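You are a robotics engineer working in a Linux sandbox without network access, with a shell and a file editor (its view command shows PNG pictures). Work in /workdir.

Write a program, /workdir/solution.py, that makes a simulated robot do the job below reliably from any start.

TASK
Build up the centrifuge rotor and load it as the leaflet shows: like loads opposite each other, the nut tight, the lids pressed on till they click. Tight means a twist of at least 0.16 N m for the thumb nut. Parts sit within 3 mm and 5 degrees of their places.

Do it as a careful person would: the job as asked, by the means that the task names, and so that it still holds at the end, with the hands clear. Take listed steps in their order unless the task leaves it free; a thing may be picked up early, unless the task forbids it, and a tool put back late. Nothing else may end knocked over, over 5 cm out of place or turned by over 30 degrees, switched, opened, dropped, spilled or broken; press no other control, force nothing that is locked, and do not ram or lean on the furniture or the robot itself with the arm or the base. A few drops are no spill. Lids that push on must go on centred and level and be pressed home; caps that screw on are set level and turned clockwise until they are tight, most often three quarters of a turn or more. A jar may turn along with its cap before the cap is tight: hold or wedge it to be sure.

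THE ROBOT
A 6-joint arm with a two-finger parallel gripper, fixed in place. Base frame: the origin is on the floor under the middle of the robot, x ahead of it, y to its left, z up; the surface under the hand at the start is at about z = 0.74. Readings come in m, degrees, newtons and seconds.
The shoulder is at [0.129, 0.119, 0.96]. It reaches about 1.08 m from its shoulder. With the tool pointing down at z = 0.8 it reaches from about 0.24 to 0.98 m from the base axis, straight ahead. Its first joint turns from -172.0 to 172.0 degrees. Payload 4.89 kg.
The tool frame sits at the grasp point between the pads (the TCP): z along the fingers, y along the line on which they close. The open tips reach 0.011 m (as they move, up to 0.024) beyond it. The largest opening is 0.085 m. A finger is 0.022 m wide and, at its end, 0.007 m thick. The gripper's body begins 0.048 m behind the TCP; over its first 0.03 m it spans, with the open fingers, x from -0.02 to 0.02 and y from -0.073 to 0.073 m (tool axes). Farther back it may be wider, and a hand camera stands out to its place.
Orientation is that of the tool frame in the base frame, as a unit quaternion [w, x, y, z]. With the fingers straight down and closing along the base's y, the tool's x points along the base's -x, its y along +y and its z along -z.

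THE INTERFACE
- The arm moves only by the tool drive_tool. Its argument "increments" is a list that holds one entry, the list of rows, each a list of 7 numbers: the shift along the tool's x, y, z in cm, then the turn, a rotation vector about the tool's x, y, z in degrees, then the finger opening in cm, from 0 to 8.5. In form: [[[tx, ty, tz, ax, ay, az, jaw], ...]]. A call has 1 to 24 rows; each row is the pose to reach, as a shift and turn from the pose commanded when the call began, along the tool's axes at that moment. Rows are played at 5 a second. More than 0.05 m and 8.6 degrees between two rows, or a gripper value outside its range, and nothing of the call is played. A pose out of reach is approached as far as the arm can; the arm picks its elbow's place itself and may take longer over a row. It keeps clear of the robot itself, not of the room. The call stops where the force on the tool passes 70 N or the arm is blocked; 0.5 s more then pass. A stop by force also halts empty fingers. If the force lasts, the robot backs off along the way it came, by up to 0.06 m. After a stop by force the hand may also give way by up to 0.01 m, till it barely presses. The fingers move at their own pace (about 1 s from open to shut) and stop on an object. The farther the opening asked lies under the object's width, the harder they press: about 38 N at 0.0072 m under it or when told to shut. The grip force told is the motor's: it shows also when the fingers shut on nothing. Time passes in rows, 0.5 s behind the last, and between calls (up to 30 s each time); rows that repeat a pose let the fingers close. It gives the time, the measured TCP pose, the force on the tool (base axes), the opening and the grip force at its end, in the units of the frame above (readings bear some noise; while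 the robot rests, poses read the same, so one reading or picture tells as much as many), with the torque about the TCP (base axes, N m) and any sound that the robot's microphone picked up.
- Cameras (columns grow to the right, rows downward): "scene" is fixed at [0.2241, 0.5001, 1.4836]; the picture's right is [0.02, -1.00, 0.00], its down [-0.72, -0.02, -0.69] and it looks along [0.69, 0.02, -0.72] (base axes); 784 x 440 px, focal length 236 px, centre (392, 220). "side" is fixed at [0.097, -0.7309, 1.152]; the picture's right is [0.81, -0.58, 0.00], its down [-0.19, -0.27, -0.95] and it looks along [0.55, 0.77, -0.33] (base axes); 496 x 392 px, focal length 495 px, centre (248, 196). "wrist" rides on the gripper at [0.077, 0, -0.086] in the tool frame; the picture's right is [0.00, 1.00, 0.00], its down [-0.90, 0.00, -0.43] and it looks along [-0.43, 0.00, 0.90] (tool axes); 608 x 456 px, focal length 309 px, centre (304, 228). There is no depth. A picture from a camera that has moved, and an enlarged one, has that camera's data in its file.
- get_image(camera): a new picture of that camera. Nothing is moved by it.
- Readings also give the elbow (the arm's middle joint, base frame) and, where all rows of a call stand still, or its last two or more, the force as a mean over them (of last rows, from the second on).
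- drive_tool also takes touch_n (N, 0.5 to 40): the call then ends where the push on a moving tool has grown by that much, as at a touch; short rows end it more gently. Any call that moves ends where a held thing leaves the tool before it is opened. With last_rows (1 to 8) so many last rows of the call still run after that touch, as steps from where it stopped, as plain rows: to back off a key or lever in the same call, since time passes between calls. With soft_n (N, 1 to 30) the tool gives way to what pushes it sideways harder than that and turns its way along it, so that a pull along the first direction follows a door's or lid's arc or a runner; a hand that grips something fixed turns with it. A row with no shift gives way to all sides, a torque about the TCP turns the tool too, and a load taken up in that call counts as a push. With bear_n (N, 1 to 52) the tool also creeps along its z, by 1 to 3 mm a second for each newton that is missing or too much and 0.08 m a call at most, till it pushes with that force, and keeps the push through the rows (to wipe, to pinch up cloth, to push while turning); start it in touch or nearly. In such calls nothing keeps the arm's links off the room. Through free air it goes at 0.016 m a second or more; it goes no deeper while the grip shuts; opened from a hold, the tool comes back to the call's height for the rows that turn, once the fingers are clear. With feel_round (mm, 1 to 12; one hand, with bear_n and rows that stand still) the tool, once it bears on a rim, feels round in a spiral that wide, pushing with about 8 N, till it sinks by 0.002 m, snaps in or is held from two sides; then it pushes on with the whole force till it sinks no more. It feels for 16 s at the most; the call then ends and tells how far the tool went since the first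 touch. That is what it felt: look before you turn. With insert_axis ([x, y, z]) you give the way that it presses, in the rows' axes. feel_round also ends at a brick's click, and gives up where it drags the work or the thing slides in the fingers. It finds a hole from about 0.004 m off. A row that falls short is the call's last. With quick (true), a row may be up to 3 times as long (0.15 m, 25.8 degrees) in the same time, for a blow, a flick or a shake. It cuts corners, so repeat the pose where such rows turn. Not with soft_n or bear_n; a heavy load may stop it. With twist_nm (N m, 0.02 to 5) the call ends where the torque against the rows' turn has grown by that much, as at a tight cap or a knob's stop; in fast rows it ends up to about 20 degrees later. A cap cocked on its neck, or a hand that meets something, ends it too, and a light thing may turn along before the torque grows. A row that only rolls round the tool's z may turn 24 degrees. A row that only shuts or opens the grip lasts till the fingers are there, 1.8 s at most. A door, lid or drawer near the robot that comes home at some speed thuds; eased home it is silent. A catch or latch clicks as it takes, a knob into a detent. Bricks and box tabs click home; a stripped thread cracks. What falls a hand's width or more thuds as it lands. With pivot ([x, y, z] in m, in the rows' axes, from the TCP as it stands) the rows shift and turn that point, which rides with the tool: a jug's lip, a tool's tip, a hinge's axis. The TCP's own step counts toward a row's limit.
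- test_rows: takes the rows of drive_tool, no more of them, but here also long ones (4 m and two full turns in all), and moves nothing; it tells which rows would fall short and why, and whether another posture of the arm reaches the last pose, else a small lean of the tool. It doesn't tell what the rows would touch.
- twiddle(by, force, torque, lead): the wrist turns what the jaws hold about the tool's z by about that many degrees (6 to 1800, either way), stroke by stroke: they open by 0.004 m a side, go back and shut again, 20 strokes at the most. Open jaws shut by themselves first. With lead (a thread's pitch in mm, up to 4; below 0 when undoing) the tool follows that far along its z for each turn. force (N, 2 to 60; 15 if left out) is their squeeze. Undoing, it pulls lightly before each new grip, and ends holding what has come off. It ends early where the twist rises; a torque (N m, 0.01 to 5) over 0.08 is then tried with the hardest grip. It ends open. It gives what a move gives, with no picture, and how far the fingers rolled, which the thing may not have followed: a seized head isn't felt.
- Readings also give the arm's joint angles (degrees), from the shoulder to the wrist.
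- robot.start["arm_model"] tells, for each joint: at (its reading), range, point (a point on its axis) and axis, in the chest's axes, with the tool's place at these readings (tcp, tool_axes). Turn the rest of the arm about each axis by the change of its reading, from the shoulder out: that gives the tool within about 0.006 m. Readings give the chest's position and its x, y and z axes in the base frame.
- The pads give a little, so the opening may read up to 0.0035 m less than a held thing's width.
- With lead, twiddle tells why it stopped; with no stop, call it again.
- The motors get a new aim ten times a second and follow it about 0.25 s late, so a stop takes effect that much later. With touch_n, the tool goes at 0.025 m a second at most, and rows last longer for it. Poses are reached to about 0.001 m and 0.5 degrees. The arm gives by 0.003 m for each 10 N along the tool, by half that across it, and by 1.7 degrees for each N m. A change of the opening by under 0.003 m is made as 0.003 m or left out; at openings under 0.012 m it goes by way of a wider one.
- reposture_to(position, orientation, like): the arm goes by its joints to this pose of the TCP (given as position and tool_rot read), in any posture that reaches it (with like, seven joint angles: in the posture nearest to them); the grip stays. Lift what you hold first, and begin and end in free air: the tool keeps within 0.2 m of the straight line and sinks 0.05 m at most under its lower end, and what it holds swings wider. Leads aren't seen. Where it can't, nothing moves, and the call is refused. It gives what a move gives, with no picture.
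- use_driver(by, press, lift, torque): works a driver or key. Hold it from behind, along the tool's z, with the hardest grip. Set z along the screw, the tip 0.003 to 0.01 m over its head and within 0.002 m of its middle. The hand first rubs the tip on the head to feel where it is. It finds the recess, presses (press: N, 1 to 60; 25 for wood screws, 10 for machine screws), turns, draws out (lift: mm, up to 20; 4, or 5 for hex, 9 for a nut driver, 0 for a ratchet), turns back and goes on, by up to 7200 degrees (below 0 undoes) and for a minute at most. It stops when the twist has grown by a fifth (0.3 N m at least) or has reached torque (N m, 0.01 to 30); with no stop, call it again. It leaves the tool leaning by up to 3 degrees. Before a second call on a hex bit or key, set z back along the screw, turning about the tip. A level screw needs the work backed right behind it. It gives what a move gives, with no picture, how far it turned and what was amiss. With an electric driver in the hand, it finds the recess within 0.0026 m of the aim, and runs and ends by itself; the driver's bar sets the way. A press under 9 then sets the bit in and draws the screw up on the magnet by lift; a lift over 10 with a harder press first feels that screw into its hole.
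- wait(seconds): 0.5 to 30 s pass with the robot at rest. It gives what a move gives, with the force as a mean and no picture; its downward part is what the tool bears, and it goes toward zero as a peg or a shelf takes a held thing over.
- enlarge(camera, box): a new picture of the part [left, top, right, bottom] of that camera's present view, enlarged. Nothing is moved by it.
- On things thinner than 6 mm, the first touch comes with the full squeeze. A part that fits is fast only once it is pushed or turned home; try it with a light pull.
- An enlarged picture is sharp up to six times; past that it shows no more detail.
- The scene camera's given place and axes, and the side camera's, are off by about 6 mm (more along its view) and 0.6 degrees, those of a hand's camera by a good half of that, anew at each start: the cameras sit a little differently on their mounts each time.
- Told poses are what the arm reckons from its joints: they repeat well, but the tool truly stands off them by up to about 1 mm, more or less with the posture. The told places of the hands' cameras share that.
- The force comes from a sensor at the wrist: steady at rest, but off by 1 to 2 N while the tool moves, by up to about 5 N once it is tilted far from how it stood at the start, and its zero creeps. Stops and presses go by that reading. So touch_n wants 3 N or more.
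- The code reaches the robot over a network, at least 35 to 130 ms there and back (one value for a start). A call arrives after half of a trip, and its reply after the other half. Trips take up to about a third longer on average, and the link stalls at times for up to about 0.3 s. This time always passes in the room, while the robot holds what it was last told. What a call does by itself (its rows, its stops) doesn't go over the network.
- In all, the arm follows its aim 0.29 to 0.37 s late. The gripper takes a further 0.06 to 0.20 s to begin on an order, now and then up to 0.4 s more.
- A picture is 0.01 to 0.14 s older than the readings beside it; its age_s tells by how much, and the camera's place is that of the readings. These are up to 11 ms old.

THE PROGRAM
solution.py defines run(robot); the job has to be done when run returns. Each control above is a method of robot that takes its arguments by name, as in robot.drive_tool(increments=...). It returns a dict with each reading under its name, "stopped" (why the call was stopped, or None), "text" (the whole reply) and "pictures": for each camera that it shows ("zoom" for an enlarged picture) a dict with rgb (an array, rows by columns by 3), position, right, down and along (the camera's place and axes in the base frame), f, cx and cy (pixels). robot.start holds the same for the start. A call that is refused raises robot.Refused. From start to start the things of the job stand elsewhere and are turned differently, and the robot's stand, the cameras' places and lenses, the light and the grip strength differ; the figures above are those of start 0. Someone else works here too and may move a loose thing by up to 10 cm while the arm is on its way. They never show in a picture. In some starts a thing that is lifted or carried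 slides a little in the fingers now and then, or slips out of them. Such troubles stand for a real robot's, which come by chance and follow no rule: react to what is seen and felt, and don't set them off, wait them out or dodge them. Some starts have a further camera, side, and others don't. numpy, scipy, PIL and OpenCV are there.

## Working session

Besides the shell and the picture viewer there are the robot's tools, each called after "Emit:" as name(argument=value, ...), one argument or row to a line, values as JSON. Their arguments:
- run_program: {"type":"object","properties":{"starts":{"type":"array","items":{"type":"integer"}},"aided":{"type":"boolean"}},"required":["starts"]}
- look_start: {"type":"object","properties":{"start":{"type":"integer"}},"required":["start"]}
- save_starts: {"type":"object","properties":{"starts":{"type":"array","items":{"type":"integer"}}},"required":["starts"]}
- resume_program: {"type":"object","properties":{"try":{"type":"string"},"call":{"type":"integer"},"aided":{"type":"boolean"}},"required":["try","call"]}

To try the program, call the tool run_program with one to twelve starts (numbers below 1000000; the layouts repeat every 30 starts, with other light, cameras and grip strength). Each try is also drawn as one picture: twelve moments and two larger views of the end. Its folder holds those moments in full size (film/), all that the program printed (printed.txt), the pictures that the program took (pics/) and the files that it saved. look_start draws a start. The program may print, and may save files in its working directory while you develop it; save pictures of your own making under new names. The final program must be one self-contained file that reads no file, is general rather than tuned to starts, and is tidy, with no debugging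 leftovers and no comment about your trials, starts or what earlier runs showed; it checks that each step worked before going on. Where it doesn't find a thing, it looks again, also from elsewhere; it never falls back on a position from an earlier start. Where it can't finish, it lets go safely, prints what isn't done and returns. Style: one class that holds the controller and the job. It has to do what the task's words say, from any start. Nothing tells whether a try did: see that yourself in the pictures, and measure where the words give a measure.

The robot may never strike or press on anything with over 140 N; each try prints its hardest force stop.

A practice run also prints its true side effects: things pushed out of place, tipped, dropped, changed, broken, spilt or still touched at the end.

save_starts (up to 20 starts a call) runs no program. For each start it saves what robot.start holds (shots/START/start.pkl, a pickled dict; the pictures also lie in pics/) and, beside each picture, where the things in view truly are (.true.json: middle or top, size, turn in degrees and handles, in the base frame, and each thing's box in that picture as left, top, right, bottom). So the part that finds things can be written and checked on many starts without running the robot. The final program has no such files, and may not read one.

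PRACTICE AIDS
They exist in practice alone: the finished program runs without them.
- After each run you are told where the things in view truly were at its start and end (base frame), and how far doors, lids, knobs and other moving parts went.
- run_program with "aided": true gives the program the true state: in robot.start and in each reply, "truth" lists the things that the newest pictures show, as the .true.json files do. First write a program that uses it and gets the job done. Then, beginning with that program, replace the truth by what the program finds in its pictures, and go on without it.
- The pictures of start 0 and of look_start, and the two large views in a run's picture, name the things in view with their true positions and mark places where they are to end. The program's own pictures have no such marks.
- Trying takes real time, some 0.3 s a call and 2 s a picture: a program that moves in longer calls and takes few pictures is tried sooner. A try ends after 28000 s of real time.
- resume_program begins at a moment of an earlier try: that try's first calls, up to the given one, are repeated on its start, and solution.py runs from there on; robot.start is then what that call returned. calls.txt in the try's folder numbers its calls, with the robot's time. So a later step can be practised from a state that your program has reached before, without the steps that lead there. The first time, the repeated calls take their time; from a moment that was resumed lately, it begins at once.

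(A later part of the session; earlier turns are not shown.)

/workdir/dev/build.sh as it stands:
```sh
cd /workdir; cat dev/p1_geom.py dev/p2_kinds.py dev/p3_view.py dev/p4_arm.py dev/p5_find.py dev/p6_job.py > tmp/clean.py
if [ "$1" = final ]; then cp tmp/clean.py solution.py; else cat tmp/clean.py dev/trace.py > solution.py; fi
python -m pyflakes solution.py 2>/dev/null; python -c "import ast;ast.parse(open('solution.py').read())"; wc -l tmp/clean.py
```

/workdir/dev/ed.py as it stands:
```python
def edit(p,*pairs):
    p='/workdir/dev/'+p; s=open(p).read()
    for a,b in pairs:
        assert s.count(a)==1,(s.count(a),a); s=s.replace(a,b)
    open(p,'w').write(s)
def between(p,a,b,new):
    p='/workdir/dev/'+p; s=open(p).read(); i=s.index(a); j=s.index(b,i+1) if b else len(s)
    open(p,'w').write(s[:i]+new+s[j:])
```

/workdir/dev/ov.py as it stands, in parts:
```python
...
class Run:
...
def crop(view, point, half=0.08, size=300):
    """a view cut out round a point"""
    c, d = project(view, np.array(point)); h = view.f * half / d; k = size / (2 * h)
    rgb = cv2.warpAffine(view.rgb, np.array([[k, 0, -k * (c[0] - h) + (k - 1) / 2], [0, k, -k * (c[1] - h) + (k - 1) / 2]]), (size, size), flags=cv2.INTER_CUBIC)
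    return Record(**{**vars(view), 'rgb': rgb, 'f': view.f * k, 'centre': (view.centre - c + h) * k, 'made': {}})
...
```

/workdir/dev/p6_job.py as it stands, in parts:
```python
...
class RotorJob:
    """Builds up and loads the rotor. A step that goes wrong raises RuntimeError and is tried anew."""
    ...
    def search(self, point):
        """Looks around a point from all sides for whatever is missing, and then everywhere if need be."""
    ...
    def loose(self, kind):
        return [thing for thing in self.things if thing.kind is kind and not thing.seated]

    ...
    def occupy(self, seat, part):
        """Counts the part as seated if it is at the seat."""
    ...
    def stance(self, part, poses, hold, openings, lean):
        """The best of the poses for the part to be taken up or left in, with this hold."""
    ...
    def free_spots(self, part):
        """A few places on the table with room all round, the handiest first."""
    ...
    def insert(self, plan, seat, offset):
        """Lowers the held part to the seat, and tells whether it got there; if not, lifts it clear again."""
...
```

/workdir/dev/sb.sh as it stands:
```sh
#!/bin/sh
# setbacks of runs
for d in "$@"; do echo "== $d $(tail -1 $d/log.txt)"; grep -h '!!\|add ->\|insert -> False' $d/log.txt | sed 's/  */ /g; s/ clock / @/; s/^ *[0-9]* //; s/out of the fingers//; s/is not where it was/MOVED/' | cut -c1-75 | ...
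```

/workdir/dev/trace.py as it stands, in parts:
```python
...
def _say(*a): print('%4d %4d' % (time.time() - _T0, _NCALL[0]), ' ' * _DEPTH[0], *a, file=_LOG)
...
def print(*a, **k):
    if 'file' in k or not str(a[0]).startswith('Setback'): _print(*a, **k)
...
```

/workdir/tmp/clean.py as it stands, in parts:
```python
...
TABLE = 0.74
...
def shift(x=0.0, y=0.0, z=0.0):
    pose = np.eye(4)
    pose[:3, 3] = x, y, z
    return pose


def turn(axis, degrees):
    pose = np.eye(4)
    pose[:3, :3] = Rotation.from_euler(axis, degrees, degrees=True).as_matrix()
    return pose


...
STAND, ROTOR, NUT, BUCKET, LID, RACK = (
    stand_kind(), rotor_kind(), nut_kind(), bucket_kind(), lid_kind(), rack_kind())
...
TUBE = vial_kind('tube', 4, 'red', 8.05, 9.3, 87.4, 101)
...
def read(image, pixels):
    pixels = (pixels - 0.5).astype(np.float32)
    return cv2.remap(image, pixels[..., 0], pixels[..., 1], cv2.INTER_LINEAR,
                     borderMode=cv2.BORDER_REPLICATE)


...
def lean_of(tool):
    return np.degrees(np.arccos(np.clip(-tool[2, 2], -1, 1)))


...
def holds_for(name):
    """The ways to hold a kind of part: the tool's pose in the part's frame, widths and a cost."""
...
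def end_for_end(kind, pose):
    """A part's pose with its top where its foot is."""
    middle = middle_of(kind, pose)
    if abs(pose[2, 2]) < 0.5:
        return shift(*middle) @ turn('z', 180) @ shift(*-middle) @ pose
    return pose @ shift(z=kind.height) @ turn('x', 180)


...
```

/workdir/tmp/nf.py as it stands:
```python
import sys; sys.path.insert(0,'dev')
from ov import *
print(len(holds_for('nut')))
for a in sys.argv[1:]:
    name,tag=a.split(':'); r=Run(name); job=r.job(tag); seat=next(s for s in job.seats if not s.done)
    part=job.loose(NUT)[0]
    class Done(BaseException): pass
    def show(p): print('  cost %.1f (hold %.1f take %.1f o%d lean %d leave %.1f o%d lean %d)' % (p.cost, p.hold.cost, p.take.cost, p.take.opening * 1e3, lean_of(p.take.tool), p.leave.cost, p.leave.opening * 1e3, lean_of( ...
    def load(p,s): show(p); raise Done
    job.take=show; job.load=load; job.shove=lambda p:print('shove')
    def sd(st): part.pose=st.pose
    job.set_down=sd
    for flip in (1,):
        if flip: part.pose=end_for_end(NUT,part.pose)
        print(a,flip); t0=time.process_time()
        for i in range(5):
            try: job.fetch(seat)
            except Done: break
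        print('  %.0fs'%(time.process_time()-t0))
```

```bash
cd /workdir; python - <<'E'
import sys; sys.path.insert(0,'dev')
from ed import *
between('p6_job.py','    def plan_relay(self, parts):','    # ------------------------------------------------------------ handling','''    def handy(self, part, pose):
        """Whether the part, lying on its side in this pose, is easy to take at a slant that lets it be stood up."""
        return any(self.stance(part, [pose], hold, hold.openings[:1], 47).cost < 5
                   for hold in holds_for(part.kind.name) if 40 < lean_of(hold.tool) < 50)

    def plan_relay(self, parts):
        """A plan to set one of the parts down where it is easier to take: upright, or else on its side."""
        parts = sorted(parts, key=lambda part: np.linalg.norm(part.pose[:2, 3] - self.tool[:2, 3]))
        for way, part in itertools.product(('upright', 'handy', 'anyhow'), parts):
            goals = [shift(x, y, TABLE) @ turn('z', yaw) @ part.kind.rests[way != 'upright']
                     for (x, y), yaw in itertools.product(self.free_spots(part), range(0, 360, 30))]
            if way != 'upright':
                goals = [goal @ turn('z', spin) for goal in goals if way == 'anyhow' or self.handy(part, goal)
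                         for spin in (0, 180)]
            plan = goals and (way != 'upright' or part.kind is not TUBE) and self.plan([part], goals, 62, (14, 8))
            if plan:
                return plan
        return None

''')
E
sh dev/build.sh
t(){ echo $1:a$(grep -m1 "======== nut" runs/$1/log.txt | awk '{print $2}'); }
python tmp/nf.py 030_start108:a118 $(t 030_start110) $(t 030_start111) $(t 025_start29) > tmp/o1 & python tmp/nf.py $(t 030_start112) $(t 030_start113) $(t 030_start114) $(t 025_start30) > tmp/o2; wait; cat tmp/o1 tmp/o2 | cut -c1-150
```

```text
1649 tmp/clean.py
192
030_start108:a118 1
  cost 9.0 (hold 2.0 take 3.9 o48 lean 44 leave 3.1 o44 lean 45) [ 0.  -2.8  6.8] [679.9 330.3 16.0|59 t180.0] [543.1 366.0 15.1|120 t90.0]
  cost 0.0 (hold 0.0 take 0.0 o48 lean 0 leave 0.0 o44 lean 0) [-0. -8. 12.] [543.1 366.0 15.1|120 t90.0] [512.0 370.0 15.1|90 t90.0]
  cost 9.5 (hold 0.0 take 6.5 o48 lean 44 leave 3.0 o38 lean 45) [ 0.  -5.7  6.3] [512.0 370.0 15.1|90 t90.0] [582.0 188.7 91.0|61 t0.0]
  57s
030_start110:a92 1
  cost 9.2 (hold 2.0 take 3.9 o48 lean 45 leave 3.3 o44 lean 45) [ 0.  -2.8  6.8] [367.2 375.0 16.0|91 t180.0] [430.0 422.0 15.1|180 t90.0]
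  cost 4.6 (hold 1.0 take 2.3 o48 lean 15 leave 1.4 o44 lean 15) [ 0.  -7.7  6.1] [430.0 422.0 15.1|180 t90.0] [363.1 336.0 15.1|120 t90.0]
  cost 7.4 (hold 0.5 take 3.8 o48 lean 44 leave 3.1 o38 lean 45) [-0.  -5.7  2.3] [363.1 336.0 15.1|120 t90.0] [539.2 275.3 90.9|72 t0.0]
  61s
030_start111:a91 1
  cost 11.0 (hold 2.0 take 5.1 o48 lean 44 leave 3.9 o44 lean 45) [-0.   2.8  6.8] [663.0 170.7 16.0|0 t180.0] [640.0 168.0 15.1|180 t90.0]
  cost 0.7 (hold 0.0 take 0.3 o48 lean 0 leave 0.4 o44 lean 0) [ 0. -8. 12.] [640.0 168.0 15.1|-0 t90.0] [486.0 -86.9 15.1|150 t90.0]
  cost 9.0 (hold 0.5 take 5.3 o48 lean 44 leave 3.1 o38 lean 45) [ 0.  -5.7  2.3] [486.0 -86.9 15.1|150 t90.0] [493.0 214.4 90.9|61 t0.0]
  53s
025_start29:a92 1
  cost 8.6 (hold 2.0 take 2.4 o48 lean 29 leave 4.3 o44 lean 59) [0.  2.  7.5] [401.7 554.3 16.0|149 t180.0] [556.9 516.0 15.1|60 t90.0]
  cost 6.9 (hold 0.0 take 3.9 o48 lean 45 leave 3.0 o38 lean 45) [-0.   5.7  6.3] [556.9 516.0 15.1|60 t90.0] [567.4 163.0 90.9|89 t0.0]
  12s
192
030_start112:a91 1
  cost 20.0 (hold 3.0 take 9.8 o37 lean 45 leave 7.2 o44 lean 45) [-0.  0.  4.] [782.4 277.6 16.0|55 t180.0] [636.0 363.1 15.1|-30 t90.0]
  cost 9.0 (hold 2.5 take 5.2 o41 lean 14 leave 1.3 o44 lean 14) [0. 0. 8.] [636.0 363.1 15.1|150 t90.0] [640.0 378.0 15.1|0 t90.0]
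  cost 7.7 (hold 0.5 take 4.1 o48 lean 44 leave 3.1 o38 lean 45) [ 0.  -5.7  2.3] [640.0 378.0 15.1|0 t90.0] [639.5 199.0 90.9|89 t0.0]
  59s
030_start113:a92 1
  cost 10.2 (hold 2.0 take 5.0 o48 lean 44 leave 3.1 o44 lean 45) [-0.   2.8  6.8] [305.7 393.2 16.0|122 t180.0] [526.9 576.0 15.1|60 t90.0]
  cost 7.1 (hold 0.0 take 4.0 o48 lean 44 leave 3.1 o38 lean 45) [ 0.  -5.7  6.3] [526.9 576.0 15.1|-120 t90.0] [536.1 282.4 90.9|61 t0.0]
  17s
030_start114:a91 1
  cost 13.6 (hold 3.0 take 7.4 o48 lean 45 leave 3.1 o44 lean 45) [0. 0. 4.] [503.9 401.1 16.0|90 t180.0] [436.9 396.0 15.1|60 t90.0]
  cost 0.4 (hold 0.0 take 0.3 o48 lean 0 leave 0.1 o44 lean 0) [ 0. -8. 12.] [436.9 396.0 15.1|-120 t90.0] [423.1 404.0 15.1|60 t90.0]
  cost 7.0 (hold 0.0 take 3.9 o48 lean 44 leave 3.1 o38 lean 45) [ 0.  -5.7  6.3] [423.1 404.0 15.1|60 t90.0] [529.0 241.6 91.0|63 t0.0]
  47s
025_start30:a91 1
  cost 11.1 (hold 2.0 take 5.9 o48 lean 45 leave 3.2 o44 lean 45) [0.  2.8 6.8] [756.7 327.9 16.0|59 t180.0] [576.0 526.9 15.1|-150 t90.0]
  cost 9.7 (hold 0.0 take 6.6 o48 lean 44 leave 3.1 o38 lean 45) [ 0.  -5.7  6.3] [576.0 526.9 15.1|30 t90.0] [587.6 178.1 90.9|58 t0.0]
  15s
```

```bash
cd /workdir; cat > tmp/hk_flip.py <<'E'
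def hook(job):
    fetch = RotorJob.fetch; had = []
    def flipped(self, seat):
        if seat.kind is NUT and not had:
            had.append(1); nut = self.loose(NUT)[0]; nut.pose = end_for_end(NUT, nut.pose); _say('!! FLIP belief')
        return fetch(self, seat)
    RotorJob.fetch = flipped
E
echo '{"limit":1700,"until":"bucket","hook":"/workdir/tmp/hk_flip.py"}' > tmp/cfg.json
cat > tmp/lids.py <<'E'
import sys,re; sys.path.insert(0,'dev')
from ov import *
for name in sys.argv[1:]:
    r=Run(name); m=re.search(r'(\d+) +advance ======== lid',open(r.dir+'/log.txt').read())
    if not m: continue
    job=r.job('a'+m.group(1)); out=[]; t0=time.process_time()
    def take(p): job.cur=p.part
    def sd(st): job.cur.pose=st.pose; out.append('U' if st.pose[2,2]>.9 else 's')
    def load(p,s): p.part.pose=p.leave.pose; job.occupy(s,p.part); out.append('L ')
    job.take=take; job.load=load; job.set_down=sd; job.shove=lambda p:out.append('SHOVE')
    for seat in job.seats:
        for i in range(6):
            if not seat.done: job.fetch(seat)
    print(name,''.join(out),'%.0fs'%(time.process_time()-t0),flush=True)
E
(nice python tmp/lids.py $(cd runs; ls -d 018_* 019_* 025_* 030_* 026_start42 026_start46) > tmp/lids.out 2>&1 &)
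```

```text
(no output)
```

Emit:
run_program(
  starts=[115,116,117,118,119,120],
)

```text
start 115: the program ran to its end; ended at 470 s after 173 calls; force stops 0; side effects: none; picture: runs/031_start115/film.png
truly, at the start (base frame, m): rotor stand middle [0.62, 0.235, 0.787], turned -90.0 degrees; centrifuge rotor middle [0.715, 0.608, 0.758], turned -71.0 degrees; rotor bucket middle [0.78, 0.341, 0.773], turned 38.0 degrees; tube adapter middle [0.521, 0.038, 0.776], turned 137.0 degrees; culture tube middle [0.642, 0.064, 0.795], turned -87.0 degrees; culture tube middle [0.644, 0.014, 0.795], turned -87.0 degrees; rotor bucket middle [0.557, 0.632, 0.773], turned 91.0 degrees; tube adapter middle [0.442, 0.08, 0.776], turned -63.0 degrees; culture tube middle [0.693, 0.067, 0.795], turned -87.0 degrees; culture tube middle [0.696, 0.017, 0.795], turned -87.0 degrees; rotor bucket middle [0.46, 0.218, 0.773], turned 16.0 degrees; tube adapter middle [0.453, -0.107, 0.776], turned -96.0 degrees; specimen bottle middle [0.443, 0.153, 0.79], turned 11.0 degrees; rotor bucket middle [0.463, 0.398, 0.773], turned -6.0 degrees; tube adapter middle [0.576, -0.147, 0.776], turned 170.0 degrees; specimen bottle middle [0.455, -0.032, 0.79], turned -178.0 degrees
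truly, at the end (base frame, m): rotor stand middle [0.62, 0.235, 0.787], turned -90.0 degrees; centrifuge rotor middle [0.62, 0.235, 0.804], turned -90.0 degrees; rotor bucket middle [0.78, 0.341, 0.773], turned 38.0 degrees; tube adapter middle [0.521, 0.038, 0.776], turned 137.0 degrees; culture tube middle [0.642, 0.064, 0.795], turned -87.0 degrees; culture tube middle [0.644, 0.014, 0.795], turned -87.0 degrees; rotor bucket middle [0.557, 0.632, 0.773], turned 91.0 degrees; tube adapter middle [0.442, 0.08, 0.776], turned -63.0 degrees; culture tube middle [0.693, 0.067, 0.795], turned -87.0 degrees; culture tube middle [0.696, 0.017, 0.795], turned -87.0 degrees; rotor bucket middle [0.46, 0.218, 0.773], turned 16.0 degrees; tube adapter middle [0.453, -0.107, 0.776], turned -96.0 degrees; specimen bottle middle [0.443, 0.153, 0.79], turned 11.0 degrees; rotor bucket middle [0.463, 0.398, 0.773], turned -6.0 degrees; tube adapter middle [0.576, -0.147, 0.776], turned 170.0 degrees; specimen bottle middle [0.455, -0.032, 0.79], turned -178.0 degrees
STOP until

start 116: the program ran to its end; ended at 579 s after 207 calls; force stops 0; side effects: none; picture: runs/031_start116/film.png
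truly, at the start (base frame, m): rotor stand middle [0.456, 0.3, 0.787], turned -92.0 degrees; centrifuge rotor middle [0.618, 0.655, 0.758], turned -15.0 degrees; rotor bucket middle [0.45, 0.531, 0.773], turned 67.0 degrees; tube adapter middle [0.599, 0.178, 0.776], turned 129.0 degrees; culture tube middle [0.564, 0.06, 0.795], turned -90.0 degrees; culture tube middle [0.564, 0.01, 0.795], turned -90.0 degrees; rotor bucket middle [0.349, 0.509, 0.773], turned -129.0 degrees; tube adapter middle [0.369, -0.27, 0.776], turned -97.0 degrees; culture tube middle [0.616, 0.06, 0.795], turned -90.0 degrees; culture tube middle [0.616, 0.01, 0.795], turned -90.0 degrees; rotor bucket middle [0.55, 0.479, 0.773], turned -165.0 degrees; tube adapter middle [0.319, 0.209, 0.776], turned -103.0 degrees; specimen bottle middle [0.419, 0.043, 0.79], turned -107.0 degrees; rotor bucket middle [0.429, 0.659, 0.773], turned 75.0 degrees; tube adapter middle [0.533, -0.274, 0.776], turned -115.0 degrees; specimen bottle middle [0.477, 0.155, 0.79], turned 153.0 degrees
truly, at the end (base frame, m): rotor stand middle [0.456, 0.3, 0.787], turned -92.0 degrees; centrifuge rotor middle [0.456, 0.301, 0.804], turned -93.0 degrees; rotor bucket middle [0.45, 0.531, 0.773], turned 67.0 degrees; tube adapter middle [0.599, 0.178, 0.776], turned 129.0 degrees; culture tube middle [0.564, 0.06, 0.795], turned -90.0 degrees; culture tube middle [0.564, 0.01, 0.795], turned -90.0 degrees; rotor bucket middle [0.349, 0.509, 0.773], turned -129.0 degrees; tube adapter middle [0.369, -0.27, 0.776], turned -97.0 degrees; culture tube middle [0.616, 0.06, 0.795], turned -90.0 degrees; culture tube middle [0.616, 0.01, 0.795], turned -90.0 degrees; rotor bucket middle [0.595, 0.514, 0.773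], turned -166.0 degrees; tube adapter middle [0.319, 0.209, 0.776], turned -103.0 degrees; specimen bottle middle [0.419, 0.043, 0.79], turned -107.0 degrees; rotor bucket middle [0.429, 0.659, 0.773], turned 75.0 degrees; tube adapter middle [0.533, -0.274, 0.776], turned -115.0 degrees; specimen bottle middle [0.477, 0.155, 0.79], turned 153.0 degrees
STOP until

start 117: the program ran to its end; ended at 579 s after 209 calls; force stops 0; side effects: none; picture: runs/031_start117/film.png
truly, at the start (base frame, m): rotor stand middle [0.73, -0.214, 0.787], turned -52.0 degrees; centrifuge rotor middle [1.083, -0.01, 0.758], turned -41.0 degrees; rotor bucket middle [0.857, 0.059, 0.773], turned 135.0 degrees; tube adapter middle [0.286, -0.399, 0.776], turned -132.0 degrees; culture tube middle [0.669, -0.413, 0.795], turned -124.0 degrees; culture tube middle [0.641, -0.455, 0.795], turned -124.0 degrees; rotor bucket middle [0.918, 0.206, 0.773], turned -65.0 degrees; tube adapter middle [0.497, -0.515, 0.776], turned 9.0 degrees; culture tube middle [0.712, -0.442, 0.795], turned -124.0 degrees; culture tube middle [0.684, -0.484, 0.795], turned -124.0 degrees; rotor bucket middle [0.843, -0.083, 0.773], turned 11.0 degrees; tube adapter middle [0.414, -0.388, 0.776], turned 127.0 degrees; specimen bottle middle [0.605, -0.079, 0.79], turned 128.0 degrees; rotor bucket middle [0.958, 0.088, 0.773], turned 162.0 degrees; tube adapter middle [0.591, -0.615, 0.776], turned -85.0 degrees; specimen bottle middle [0.861, -0.29, 0.79], turned 48.0 degrees
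truly, at the end (base frame, m): rotor stand middle [0.73, -0.214, 0.787], turned -52.0 degrees; centrifuge rotor middle [0.731, -0.214, 0.804], turned -142.0 degrees; rotor bucket middle [0.857, 0.059, 0.773], turned 135.0 degrees; tube adapter middle [0.286, -0.399, 0.776], turned -132.0 degrees; culture tube middle [0.669, -0.413, 0.795], turned -124.0 degrees; culture tube middle [0.641, -0.455, 0.795], turned -124.0 degrees; rotor bucket middle [0.918, 0.206, 0.773], turned -65.0 degrees; tube adapter middle [0.497, -0.515, 0.776], turned 9.0 degrees; culture tube middle [0.712, -0.442, 0.795], turned -124.0 degrees; culture tube middle [0.684, -0.484, 0.795], turned -124.0 degrees; rotor bucket middle [0.843, -0.083, 0.773], turned 11.0 degrees; tube adapter middle [0.414, -0.388, 0.776], turned 127.0 degrees; specimen bottle middle [0.605, -0.079, 0.79], turned 128.0 degrees; rotor bucket middle [0.958, 0.088, 0.773], turned 162.0 degrees; tube adapter middle [0.591, -0.615, 0.776], turned -85.0 degrees; specimen bottle middle [0.861, -0.29, 0.79], turned 48.0 degrees
STOP until

start 118: the program ran to its end; ended at 518 s after 196 calls; force stops 0; side effects: none; picture: runs/031_start118/film.png
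truly, at the start (base frame, m): rotor stand middle [0.463, 0.217, 0.787], turned -167.0 degrees; centrifuge rotor middle [0.521, 0.608, 0.758], turned -102.0 degrees; rotor bucket middle [0.291, 0.157, 0.773], turned 88.0 degrees; tube adapter middle [0.412, 0.043, 0.776], turned 83.0 degrees; culture tube middle [0.514, 0.06, 0.795], turned -90.0 degrees; culture tube middle [0.514, 0.01, 0.795], turned -90.0 degrees; rotor bucket middle [0.317, 0.581, 0.773], turned -140.0 degrees; tube adapter middle [0.291, -0.056, 0.776], turned 166.0 degrees; culture tube middle [0.566, 0.06, 0.795], turned -90.0 degrees; culture tube middle [0.566, 0.01, 0.795], turned -90.0 degrees; rotor bucket middle [0.312, 0.402, 0.773], turned 83.0 degrees; tube adapter middle [0.442, -0.136, 0.776], turned 88.0 degrees; specimen bottle middle [0.612, 0.067, 0.79], turned 144.0 degrees; rotor bucket middle [0.392, 0.427, 0.773], turned 80.0 degrees; tube adapter middle [0.433, -0.053, 0.776], turned -128.0 degrees; specimen bottle middle [0.487, -0.265, 0.79], turned 147.0 degrees
truly, at the end (base frame, m): rotor stand middle [0.463, 0.217, 0.787], turned -167.0 degrees; centrifuge rotor middle [0.463, 0.218, 0.804], turned -167.0 degrees; rotor bucket middle [0.291, 0.157, 0.773], turned 88.0 degrees; tube adapter middle [0.412, 0.043, 0.776], turned 83.0 degrees; culture tube middle [0.514, 0.06, 0.795], turned -90.0 degrees; culture tube middle [0.514, 0.01, 0.795], turned -90.0 degrees; rotor bucket middle [0.317, 0.581, 0.773], turned -140.0 degrees; tube adapter middle [0.291, -0.056, 0.776], turned 166.0 degrees; culture tube middle [0.566, 0.06, 0.795], turned -90.0 degrees; culture tube middle [0.566, 0.01, 0.795], turned -90.0 degrees; rotor bucket middle [0.312, 0.402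, 0.773], turned 83.0 degrees; tube adapter middle [0.442, -0.136, 0.776], turned 88.0 degrees; specimen bottle middle [0.612, 0.067, 0.79], turned 144.0 degrees; rotor bucket middle [0.392, 0.427, 0.773], turned 80.0 degrees; tube adapter middle [0.433, -0.053, 0.776], turned -128.0 degrees; specimen bottle middle [0.487, -0.265, 0.79], turned 147.0 degrees
STOP until

start 119: the program ran to its end; ended at 450 s after 173 calls; force stops 0; side effects: none; picture: runs/031_start119/film.png
truly, at the start (base frame, m): rotor stand middle [0.567, 0.164, 0.787], turned -91.0 degrees; centrifuge rotor middle [0.635, 0.546, 0.758], turned 131.0 degrees; rotor bucket middle [0.587, 0.363, 0.773], turned -143.0 degrees; tube adapter middle [0.56, -0.127, 0.776], turned -127.0 degrees; culture tube middle [0.641, -0.013, 0.795], turned -90.0 degrees; culture tube middle [0.641, -0.063, 0.795], turned -90.0 degrees; rotor bucket middle [0.425, 0.317, 0.773], turned -157.0 degrees; tube adapter middle [0.459, -0.072, 0.776], turned 142.0 degrees; culture tube middle [0.693, -0.013, 0.795], turned -90.0 degrees; culture tube middle [0.693, -0.063, 0.795], turned -90.0 degrees; rotor bucket middle [0.731, 0.143, 0.773], turned -90.0 degrees; tube adapter middle [0.413, 0.07, 0.776], turned 23.0 degrees; specimen bottle middle [0.552, 0.004, 0.79], turned -115.0 degrees; rotor bucket middle [0.477, 0.411, 0.773], turned 82.0 degrees; tube adapter middle [0.633, -0.204, 0.776], turned 98.0 degrees; specimen bottle middle [0.753, 0.046, 0.79], turned 167.0 degrees
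truly, at the end (base frame, m): rotor stand middle [0.567, 0.164, 0.787], turned -91.0 degrees; centrifuge rotor middle [0.567, 0.164, 0.804], turned 89.0 degrees; rotor bucket middle [0.587, 0.363, 0.773], turned -143.0 degrees; tube adapter middle [0.56, -0.127, 0.776], turned -127.0 degrees; culture tube middle [0.641, -0.013, 0.795], turned -90.0 degrees; culture tube middle [0.641, -0.063, 0.795], turned -90.0 degrees; rotor bucket middle [0.425, 0.317, 0.773], turned -157.0 degrees; tube adapter middle [0.459, -0.072, 0.776], turned 142.0 degrees; culture tube middle [0.693, -0.013, 0.795], turned -90.0 degrees; culture tube middle [0.693, -0.063, 0.795], turned -90.0 degrees; rotor bucket middle [0.731, 0.143, 0.773], turned -90.0 degrees; tube adapter middle [0.413, 0.07, 0.776], turned 23.0 degrees; specimen bottle middle [0.552, 0.004, 0.79], turned -115.0 degrees; rotor bucket middle [0.477, 0.411, 0.773], turned 82.0 degrees; tube adapter middle [0.633, -0.204, 0.776], turned 98.0 degrees; specimen bottle middle [0.753, 0.046, 0.79], turned 167.0 degrees
STOP until

start 120: the program ran to its end; ended at 398 s after 146 calls; force stops 0; side effects: none; picture: runs/031_start120/film.png
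truly, at the start (base frame, m): rotor stand middle [0.588, 0.177, 0.787], turned 29.0 degrees; centrifuge rotor middle [0.604, 0.607, 0.758], turned 131.0 degrees; rotor bucket middle [0.421, 0.241, 0.773], turned -91.0 degrees; tube adapter middle [0.762, 0.128, 0.776], turned -11.0 degrees; culture tube middle [0.655, -0.031, 0.795], turned -95.0 degrees; culture tube middle [0.651, -0.081, 0.795], turned -95.0 degrees; rotor bucket middle [0.564, 0.382, 0.773], turned -93.0 degrees; tube adapter middle [0.452, -0.057, 0.776], turned 128.0 degrees; culture tube middle [0.707, -0.035, 0.795], turned -95.0 degrees; culture tube middle [0.703, -0.085, 0.795], turned -95.0 degrees; rotor bucket middle [0.783, 0.442, 0.773], turned -52.0 degrees; tube adapter middle [0.777, 0.236, 0.776], turned -21.0 degrees; specimen bottle middle [0.469, -0.32, 0.79], turned -103.0 degrees; rotor bucket middle [0.439, 0.58, 0.773], turned -103.0 degrees; tube adapter middle [0.845, -0.176, 0.776], turned 89.0 degrees; specimen bottle middle [0.586, -0.052, 0.79], turned -108.0 degrees
truly, at the end (base frame, m): rotor stand middle [0.588, 0.177, 0.787], turned 29.0 degrees; centrifuge rotor middle [0.588, 0.178, 0.804], turned 119.0 degrees; rotor bucket middle [0.421, 0.241, 0.773], turned -91.0 degrees; tube adapter middle [0.762, 0.128, 0.776], turned -11.0 degrees; culture tube middle [0.655, -0.031, 0.795], turned -95.0 degrees; culture tube middle [0.651, -0.081, 0.795], turned -95.0 degrees; rotor bucket middle [0.563, 0.382, 0.773], turned -92.0 degrees; tube adapter middle [0.452, -0.057, 0.776], turned 128.0 degrees; culture tube middle [0.707, -0.035, 0.795], turned -95.0 degrees; culture tube middle [0.703, -0.085, 0.795], turned -95.0 degrees; rotor bucket middle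 [0.783, 0.442, 0.773], turned -52.0 degrees; tube adapter middle [0.777, 0.236, 0.776], turned -21.0 degrees; specimen bottle middle [0.469, -0.32, 0.79], turned -103.0 degrees; rotor bucket middle [0.439, 0.58, 0.773], turned -103.0 degrees; tube adapter middle [0.845, -0.176, 0.776], turned 89.0 degrees; specimen bottle middle [0.586, -0.052, 0.79], turned -108.0 degrees
STOP until
```

```bash
cd /workdir; cat tmp/cfg.json; echo; cat tmp/lids.out | tail -40; ls runs | tail -20
```

```text
{"limit":1700,"until":"bucket","hook":"/workdir/tmp/hk_flip.py"}

018_start12 UL UL UL sUL  52s
018_start14 UL UL UL sUL  67s
018_start16 UL UL UL UL  9s
018_start17 UL UL UL UL  22s
018_start18 UL UL UL sUL  20s
018_start19 UL UL UL sUL  22s
018_start20 UL UL UL sUL  23s
019_start21 UL UL UL UL  8s
019_start23 UL UL UL UL  17s
019_start26 UL UL UL sUL  36s
025_start29 UL UL ssUL sUL  97s
025_start30 UL UL UL UL  12s
025_start32 UL UL UL UL  16s
025_start33 UL UL UL sUL  37s
025_start36 UL UL UL UL  34s
025_start37 UL UL UL UL  13s
026_start42 UL UL UL sUL  41s
026_start46 UL UL UL UL  8s
030_start109 UL UL UL sUL  18s
030_start110 UL UL UL sUL  23s
030_start111 UL UL UL UL  9s
030_start112 UL UL UL sUL  70s
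030_start113 UL UL UL UL  15s
030_start114 UL UL UL UL  17s
026_start44
026_start45
026_start46
026_start47
027_start41
028_start44
029_start41
030_start108
030_start109
030_start110
030_start111
030_start112
030_start113
030_start114
031_start115
031_start116
031_start117
031_start118
031_start119
031_start120
```

```bash
cd /workdir; W=1500 sh dev/sb.sh runs/031_*
```

```text
== runs/031_start115  726  173  END clock 470.0 cpu 97 rss 556 MB
92 !! FLIP belief;140 !! load the nut slides over the thread, so it is upside down @249.3;

== runs/031_start116  948  207  END clock 579.1 cpu 154 rss 576 MB
91 !! FLIP belief;156 !! load the nut slides over the thread, so it is upside down @303.9;

== runs/031_start117  935  209  END clock 579.1 cpu 146 rss 558 MB
92 !! FLIP belief;158 !! load the nut slides over the thread, so it is upside down @313.7;

== runs/031_start118  768  196  END clock 518.2 cpu 95 rss 549 MB
91 !! FLIP belief;119 !! take the nut slipped  @216.0;133 add -> nut[524.7 435.0 15.1|1 t90.0] q0.53 r0.08;163 !! load the nut slides over the thread, so it is upside down @296.5;

== runs/031_start119  688  173  END clock 450.1 cpu 79 rss 557 MB
92 !! FLIP belief;140 !! load the nut slides over the thread, so it is upside down @234.7;

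== runs/031_start120  702  146  END clock 397.8 cpu 103 rss 577 MB
91 !! FLIP belief;100 !! take the nut did not come between the fingers @173.1;114 add -> nut[756.9 327.5 -0.0|3 t0.0] q0.75 r0.18;
```

```bash
cd /workdir; cat dev/sb.sh; grep -n -i "relay\|shove\|!!\|load\|take" runs/031_start116/log.txt | cut -c1-220 | head -60
```

```text
#!/bin/sh
# setbacks of runs
for d in "$@"; do echo "== $d $(tail -1 $d/log.txt)"; grep -h '!!\|add ->\|insert -> False' $d/log.txt | sed 's/  */ /g; s/ clock / @/; s/^ *[0-9]* //; s/out of the fingers//; s/is not where it was/MOVED/' | cut -c1-75 | tr '\n' ';' | cut -c1-${W:-1300}; echo; done
6: 317   70    plan -> cost 0.0 (hold 0.0 w32 take 0.0 o43 lean 0 leave 0.0 o40 lean 0) [616.6 655.2 0.0|75 t0.0]
8: 334   78     take -> width 31.9 clock 127.3
17: 360   91   !! FLIP belief
21: 427   92    plan -> cost 12.2 (hold 2.5 w30 take 2.5 o48 lean 30 leave 7.2 o44 lean 59) [667.2 366.7 16.0|-2 t180.0]
23: 439  100    take -> width 28.8 clock 182.1
30: 519  110    plan -> cost 0.3 (hold 0.0 w30 take 0.2 o48 lean 0 leave 0.1 o44 lean 0) [614.9 422.3 15.1|30 t89.9]
32: 538  119    take -> width 27.6 clock 242.0
37: 556  128    plan -> cost 7.2 (hold 0.0 w30 take 4.0 o48 lean 44 leave 3.1 o38 lean 45) [606.2 273.6 15.1|150 t90.0]
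39: 572  136     take -> width 27.6 clock 270.6
47: 625  156     !! load the nut slides over the thread, so it is upside down clock 303.9
51: 671  157    plan -> cost 0.5 (hold 0.0 w30 take 0.5 o48 lean 0 leave 0.1 o44 lean 0) [614.6 288.7 15.1|-30 t90.1]
53: 689  166    take -> width 27.6 clock 345.1
58: 713  176    plan -> cost 7.2 (hold 0.0 w30 take 4.0 o48 lean 44 leave 3.1 o38 lean 45) [605.3 273.1 15.1|150 t90.0]
60: 728  184     take -> width 27.6 clock 377.9
```

```bash
cd /workdir; ls runs/031_start116 runs/031_start116/film; grep -n -i "relay\|shove\|!!\|load\|take" runs/031_start120/log.txt | cut -c1-220 | head -40
```

```text
runs/031_start116:
calls.txt
film
film.png
log.txt
pics
printed.txt
rec.pkl
snap
solution.py

runs/031_start116/film:
00_0s.png
01_20s.png
02_40s.png
03_66s.png
04_111s.png
05_131s.png
06_181s.png
07_238s.png
08_281s.png
09_345s.png
10_473s.png
11_579s.png
6: 335   70    plan -> cost 0.0 (hold 0.0 w32 take 0.0 o43 lean 0 leave 0.0 o40 lean 0) [604.1 607.1 -0.0|41 t0.0]
8: 348   78     take -> width 32.0 clock 128.2
17: 376   91   !! FLIP belief
20: 420   92    plan -> cost 10.6 (hold 3.0 w30 take 4.5 o48 lean 45 leave 3.1 o44 lean 45) [756.7 327.4 16.0|-2 t180.0]
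23: 432  100     !! take the nut did not come between the fingers clock 173.1
30: 462  115    plan -> cost 0.2 (hold 0.0 w30 take 0.2 o48 lean 0 leave 0.0 o38 lean 0) [756.9 327.5 -0.0|3 t0.0]
32: 481  124     take -> width 30.0 clock 212.1
```

```bash
cd /workdir; cut -c1-260 runs/031_start116/log.txt | grep -n -i "bucket\|moved" | head -30; sed -n 14,70p runs/031_start116/log.txt | cut -c1-200
```

```text
 360   91     confirm -> rotor q0.77 [455.7 300.5 46.0|88 t0.0] (0.1 -0.1 -0.0|0.0 -0.0 -0.2) #5
 360   91     occupy -> seat err (0.1 -0.1 -0.0|0.0 -0.0 -0.2)
 360   91  advance ======== nut 1 clock 146.3
 360   91   !! FLIP belief
 362   91    plan -> none
 363   91    plan -> none
 371   91    plan -> none
 427   92    plan -> cost 12.2 (hold 2.5 w30 take 2.5 o48 lean 30 leave 7.2 o44 lean 59) [667.2 366.7 16.0|-2 t180.0]
 432   96     confirm -> nut q0.88 [666.9 366.3 16.0|90 t180.0] (-0.2 0.2 0.0|0.0 -0.0 0.0) #7
 439  100    take -> width 28.8 clock 182.1
 449  103     measure_grip -> q0.86 (0.3 -0.2 0.3|0.1 0.0 -0.0) foot [ 0.3 -0.2  0.3] #8
 459  106     . drive 4 z 25.8 [2.7, 2.3, 1.0] [-0.08, 0.16, 0.43] 0.0279 stopped in row 8: F  
 463  109     confirm -> nut q0.72 [614.9 422.3 15.1|30 t89.9] (0.1 0.0 -0.8|0.1 -0.3 -0.0) #9
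 463  109  advance ======== nut 1 clock 199.6
 471  109    plan -> none
 498  109    plan -> none
 519  110    plan -> cost 0.3 (hold 0.0 w30 take 0.2 o48 lean 0 leave 0.1 o44 lean 0) [614.9 422.3 15.1|30 t89.9]
 530  115     confirm -> nut q0.81 [614.8 423.5 15.0|-149 t89.9] (-0.4 -0.0 -0.1|-0.1 0.1 0.0) #12
 538  119    take -> width 27.6 clock 242.0
 543  121     measure_grip -> q0.92 (-0.4 -0.2 -0.0|-0.0 -0.0 -0.1) foot [-0.4 -0.2 -0. ] #13
 550  124     . drive 4 z 31.0 [0.6, -0.6, 1.0] [0.1, 0.05, 0.01] 0.0276 stopped in row 7: F  
 554  127     confirm -> nut q0.84 [606.2 273.6 15.1|150 t90.0] (0.1 -0.0 0.3|-0.0 -0.0 -0.0) #14
 554  127  advance ======== nut 1 clock 255.2
 556  128    plan -> cost 7.2 (hold 0.0 w30 take 4.0 o48 lean 44 leave 3.1 o38 lean 45) [606.2 273.6 15.1|150 t90.0]
 563  132      confirm -> nut q0.74 [607.1 274.3 15.1|150 t90.0] (-0.5 -0.0 0.2|0.1 0.0 0.0) #17
 572  136     take -> width 27.6 clock 270.6
 584  139      confirm -> rotor q0.69 [455.1 301.0 45.9|88 t0.1] (0.5 0.6 -0.0|0.1 -0.0 0.1) #18
 586  140      measure_grip -> q0.79 (-0.0 -0.1 0.7|-0.1 0.0 0.1) foot [ 0.  -0.1  0.7] #19
 593  144      measure_grip -> q0.85 (-0.1 -0.1 0.9|-0.0 0.1 0.0) foot [-0.1 -0.1  0.9] #20
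 600  147     insert -> True left -7.2
 612  150      measure_grip -> q0.85 (0.0 -0.1 0.7|-0.0 0.1 0.0) foot [ 0.  -0.1  0.7] #21
 622  153      . drive 4 z 26.4 [1.7, -1.7, 0.4] [0.11, 0.16, -0.22] 0.0276 stopped in row 8: F  
 625  156      confirm -> nut q0.74 [606.6 274.8 15.1|150 t90.1] (0.0 -0.0 0.2|0.1 0.1 0.0) #22
 625  156     !! load the nut slides over the thread, so it is upside down clock 303.9
 625  156  advance ======== nut 1 clock 303.9
 630  156    plan -> none
 654  156    plan -> none
 671  157    plan -> cost 0.5 (hold 0.0 w30 take 0.5 o48 lean 0 leave 0.1 o44 lean 0) [614.6 288.7 15.1|-30 t90.1]
 681  162     confirm -> nut q0.71 [614.3 288.4 15.0|-30 t90.0] (0.3 -0.0 -0.3|-0.1 -0.1 0.0) #25
 689  166    take -> width 27.6 clock 345.1
 699  169     measure_grip -> q0.78 (-0.2 -0.2 1.1|0.0 -0.0 -0.1) foot [-0.2 -0.2  1.1] #26
 707  172     . drive 4 z 31.9 [0.2, -0.3, 1.1] [0.05, -0.01, 0.01] 0.0276 stopped in row 7: F  
 711  175     confirm -> nut q0.72 [605.3 273.1 15.1|150 t90.0] (0.3 -0.0 -0.2|-0.0 0.4 0.0) #27
 711  175  advance ======== nut 1 clock 362.6
 713  176    plan -> cost 7.2 (hold 0.0 w30 take 4.0 o48 lean 44 leave 3.1 o38 lean 45) [605.3 273.1 15.1|150 t90.0]
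 719  180      confirm -> nut q0.76 [606.1 274.3 15.1|150 t90.0] (0.1 -0.0 0.1|0.1 -0.2 0.0) #30
 728  184     take -> width 27.6 clock 377.9
 740  187      confirm -> rotor q0.70 [454.9 300.7 45.9|88 t0.1] (-0.3 0.2 -0.0|0.0 -0.0 0.0) #31
 741  188      measure_grip -> q0.81 (-0.1 -0.1 1.1|0.0 0.0 -0.0) foot [-0.1 -0.1  1.1] #32
 747  192      measure_grip -> q0.87 (-0.1 -0.1 1.1|0.0 0.0 -0.0) foot [-0.1 -0.1  1.1] #33
 751  195      . drive 6 z 114.0 [0.3, -3.3, 0.4] [0.31, 0.19, 0.2] 0.0276 stopped in row 7: F  
 751  195     insert -> True left -1.1
 754  198     confirm -> nut q0.75 [452.5 302.1 90.8|58 t0.1] (-0.1 2.8 -0.1|0.1 0.0 0.1) #34
 754  198     occupy -> seat err (1.3 2.5 -0.1|0.1 -0.0 -29.9)
 754  198  advance ======== nut 1 clock 397.0
 829  202    . twidd 1800 15 0.3 1.5 z 116.7 [0.4, 0.6, 0.8] [-0.07, 0.04, 0.01] 0.0453  {'fingers rolled': 1070.0}
 903  203    . twidd 1800 15 0.3 1.5 z 115.3 [0.9, -0.4, 0.3] [0.07, 0.13, -0.01] 0.0453  {'fingers rolled': 900.0}
```

View /workdir/runs/031_start116/film.png

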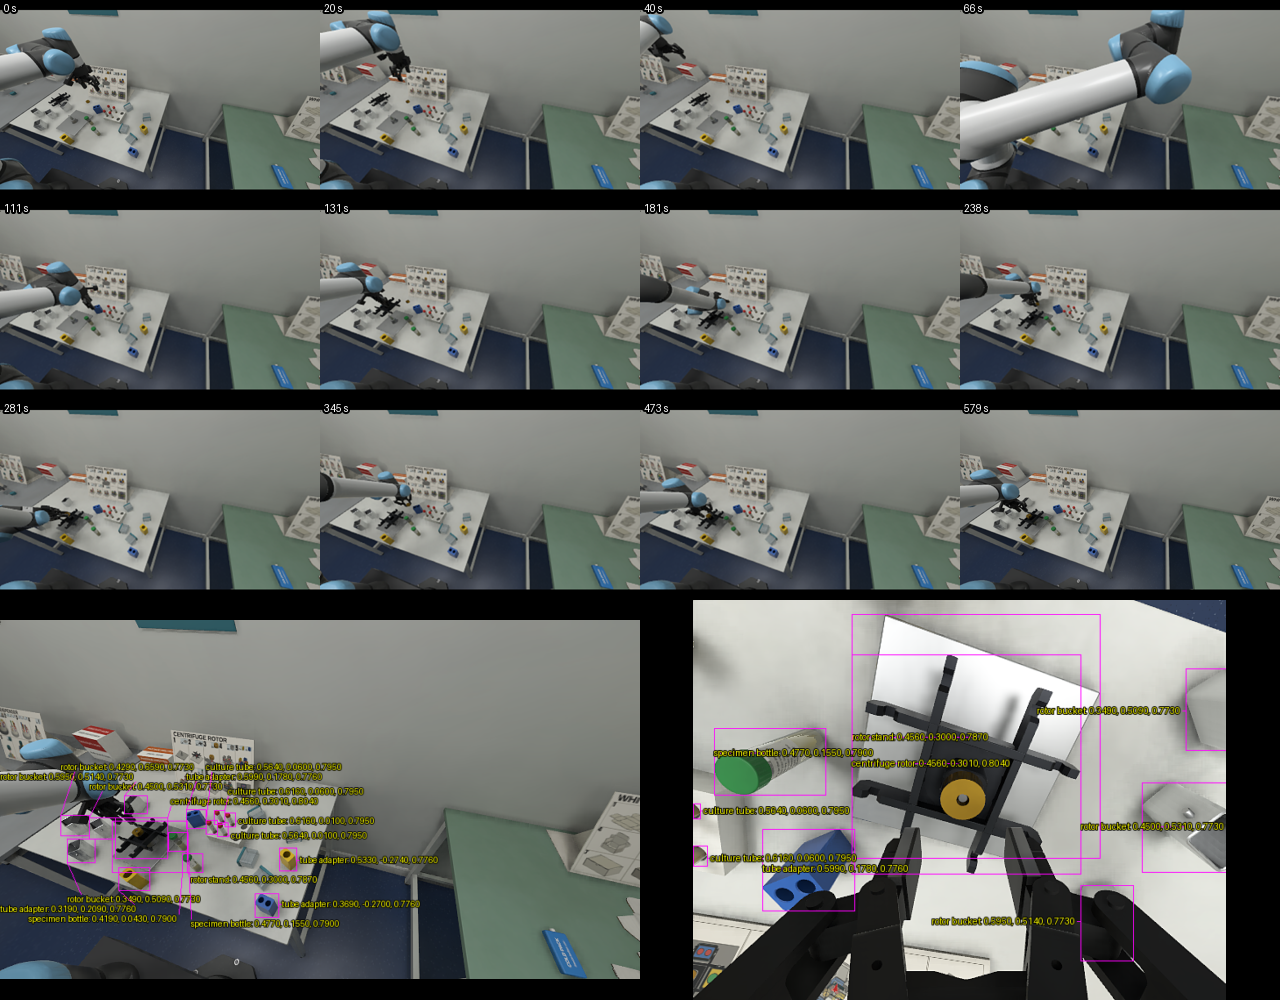

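```bash
cd /workdir; python3 -c "
from PIL import Image
import glob
fs=sorted(glob.glob('runs/031_start116/film/*.png'))
print(Image.open(fs[0]).size)
W=Image.new('RGB',(4*400,3*320))
for i,f in enumerate(fs):
    im=Image.open(f); s=im.size[0]/784
    W.paste(im.crop([int(v*s) for v in (60,180,260,340)]).resize((400,320),Image.LANCZOS),(400*(i%4),320*(i//4)))
W.save('tmp/m.png')"; sed -n 1,14p runs/031_start116/log.txt | cut -c1-400; cat runs/031_start116/calls.txt | sed -n 88,112p | cut -c1-200
```

```text
(640, 400)
   0    0  advance ======== rotor 0 clock 0
   0    0   survey 
 134   69    calibrate -> [ 78.18  -1.84 -91.89] (-2.4 0.0 -4.6|-0.2 -0.0 0.2)
 302   69    revise -> sta[455.4 300.6 -0.0|88 t0.0] rac[589.7 9.8 0.0|-90 t0.0] rot[616.6 655.2 0.0|75 t0.0] yel[318.5 208.9 0.0|77 t0.0] blu[368.4 -270.8 0.0|83 t0.0] blu[598.9 178.3 0.0|129 t0.0] lid[714.7 -34.0 23.6|-34 t92.6] yel[533.1 -274.3 0.0|65 t0.0] lid[501.6 -96.7 23.6|4 t92.6] lid[625.5 -259.7 23.6|115 t92.6] bot[418.4 42.5 -0.0|-0 t0.0] lid[473.4 -221.7 23.6|-110 t92.6] buc[549.4 479
 302   69  advance ======== rotor 0 clock 81.2
 317   70    plan -> cost 0.0 (hold 0.0 w32 take 0.0 o43 lean 0 leave 0.0 o40 lean 0) [616.6 655.2 0.0|75 t0.0]
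 326   74      confirm -> rotor q0.70 [617.5 655.0 -0.0|165 t0.0] (0.1 -0.1 -0.0|0.0 -0.0 -0.0) #1
 334   78     take -> width 31.9 clock 127.3
 341   80      confirm -> stand q0.69 [455.6 300.4 -0.0|88 t0.1] (-0.2 -0.3 -0.0|-0.0 -0.0 0.2) #2
 343   81      measure_grip -> q0.77 (0.0 -0.1 0.3|-0.1 -0.0 -0.2) foot [ 0.  -0.1  0.3] #3
 348   85      measure_grip -> q0.77 (0.0 -0.1 0.3|-0.1 -0.0 -0.2) foot [ 0.  -0.1  0.3] #4
 356   88      . drive 6 z 89.1 [0.4, -0.2, -1.9] [0.02, 0.05, 0.01] 0.0319 stopped in row 6: F  
 356   88     insert -> True left -0.2
 360   91     confirm -> rotor q0.77 [455.7 300.5 46.0|88 t0.0] (0.1 -0.1 -0.0|0.0 -0.0 -0.2) #5
88 143.2 s drive_tool
89 144.6 s drive_tool
90 146.3 s drive_tool
91 146.3 s enlarge
92 170.4 s test_rows
93 172.6 s drive_tool
94 172.6 s get_image
95 174.4 s drive_tool
96 174.5 s enlarge
97 175.9 s drive_tool
98 179.0 s drive_tool
99 180.7 s drive_tool
100 182.1 s drive_tool
101 187.3 s drive_tool
102 189.5 s drive_tool
103 189.5 s enlarge
104 191.1 s drive_tool
105 194.1 s drive_tool
106 196.3 s drive_tool
107 197.9 s drive_tool
108 199.6 s drive_tool
109 199.6 s enlarge
110 223.5 s test_rows
111 228.6 s drive_tool
112 231.7 s drive_tool
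```

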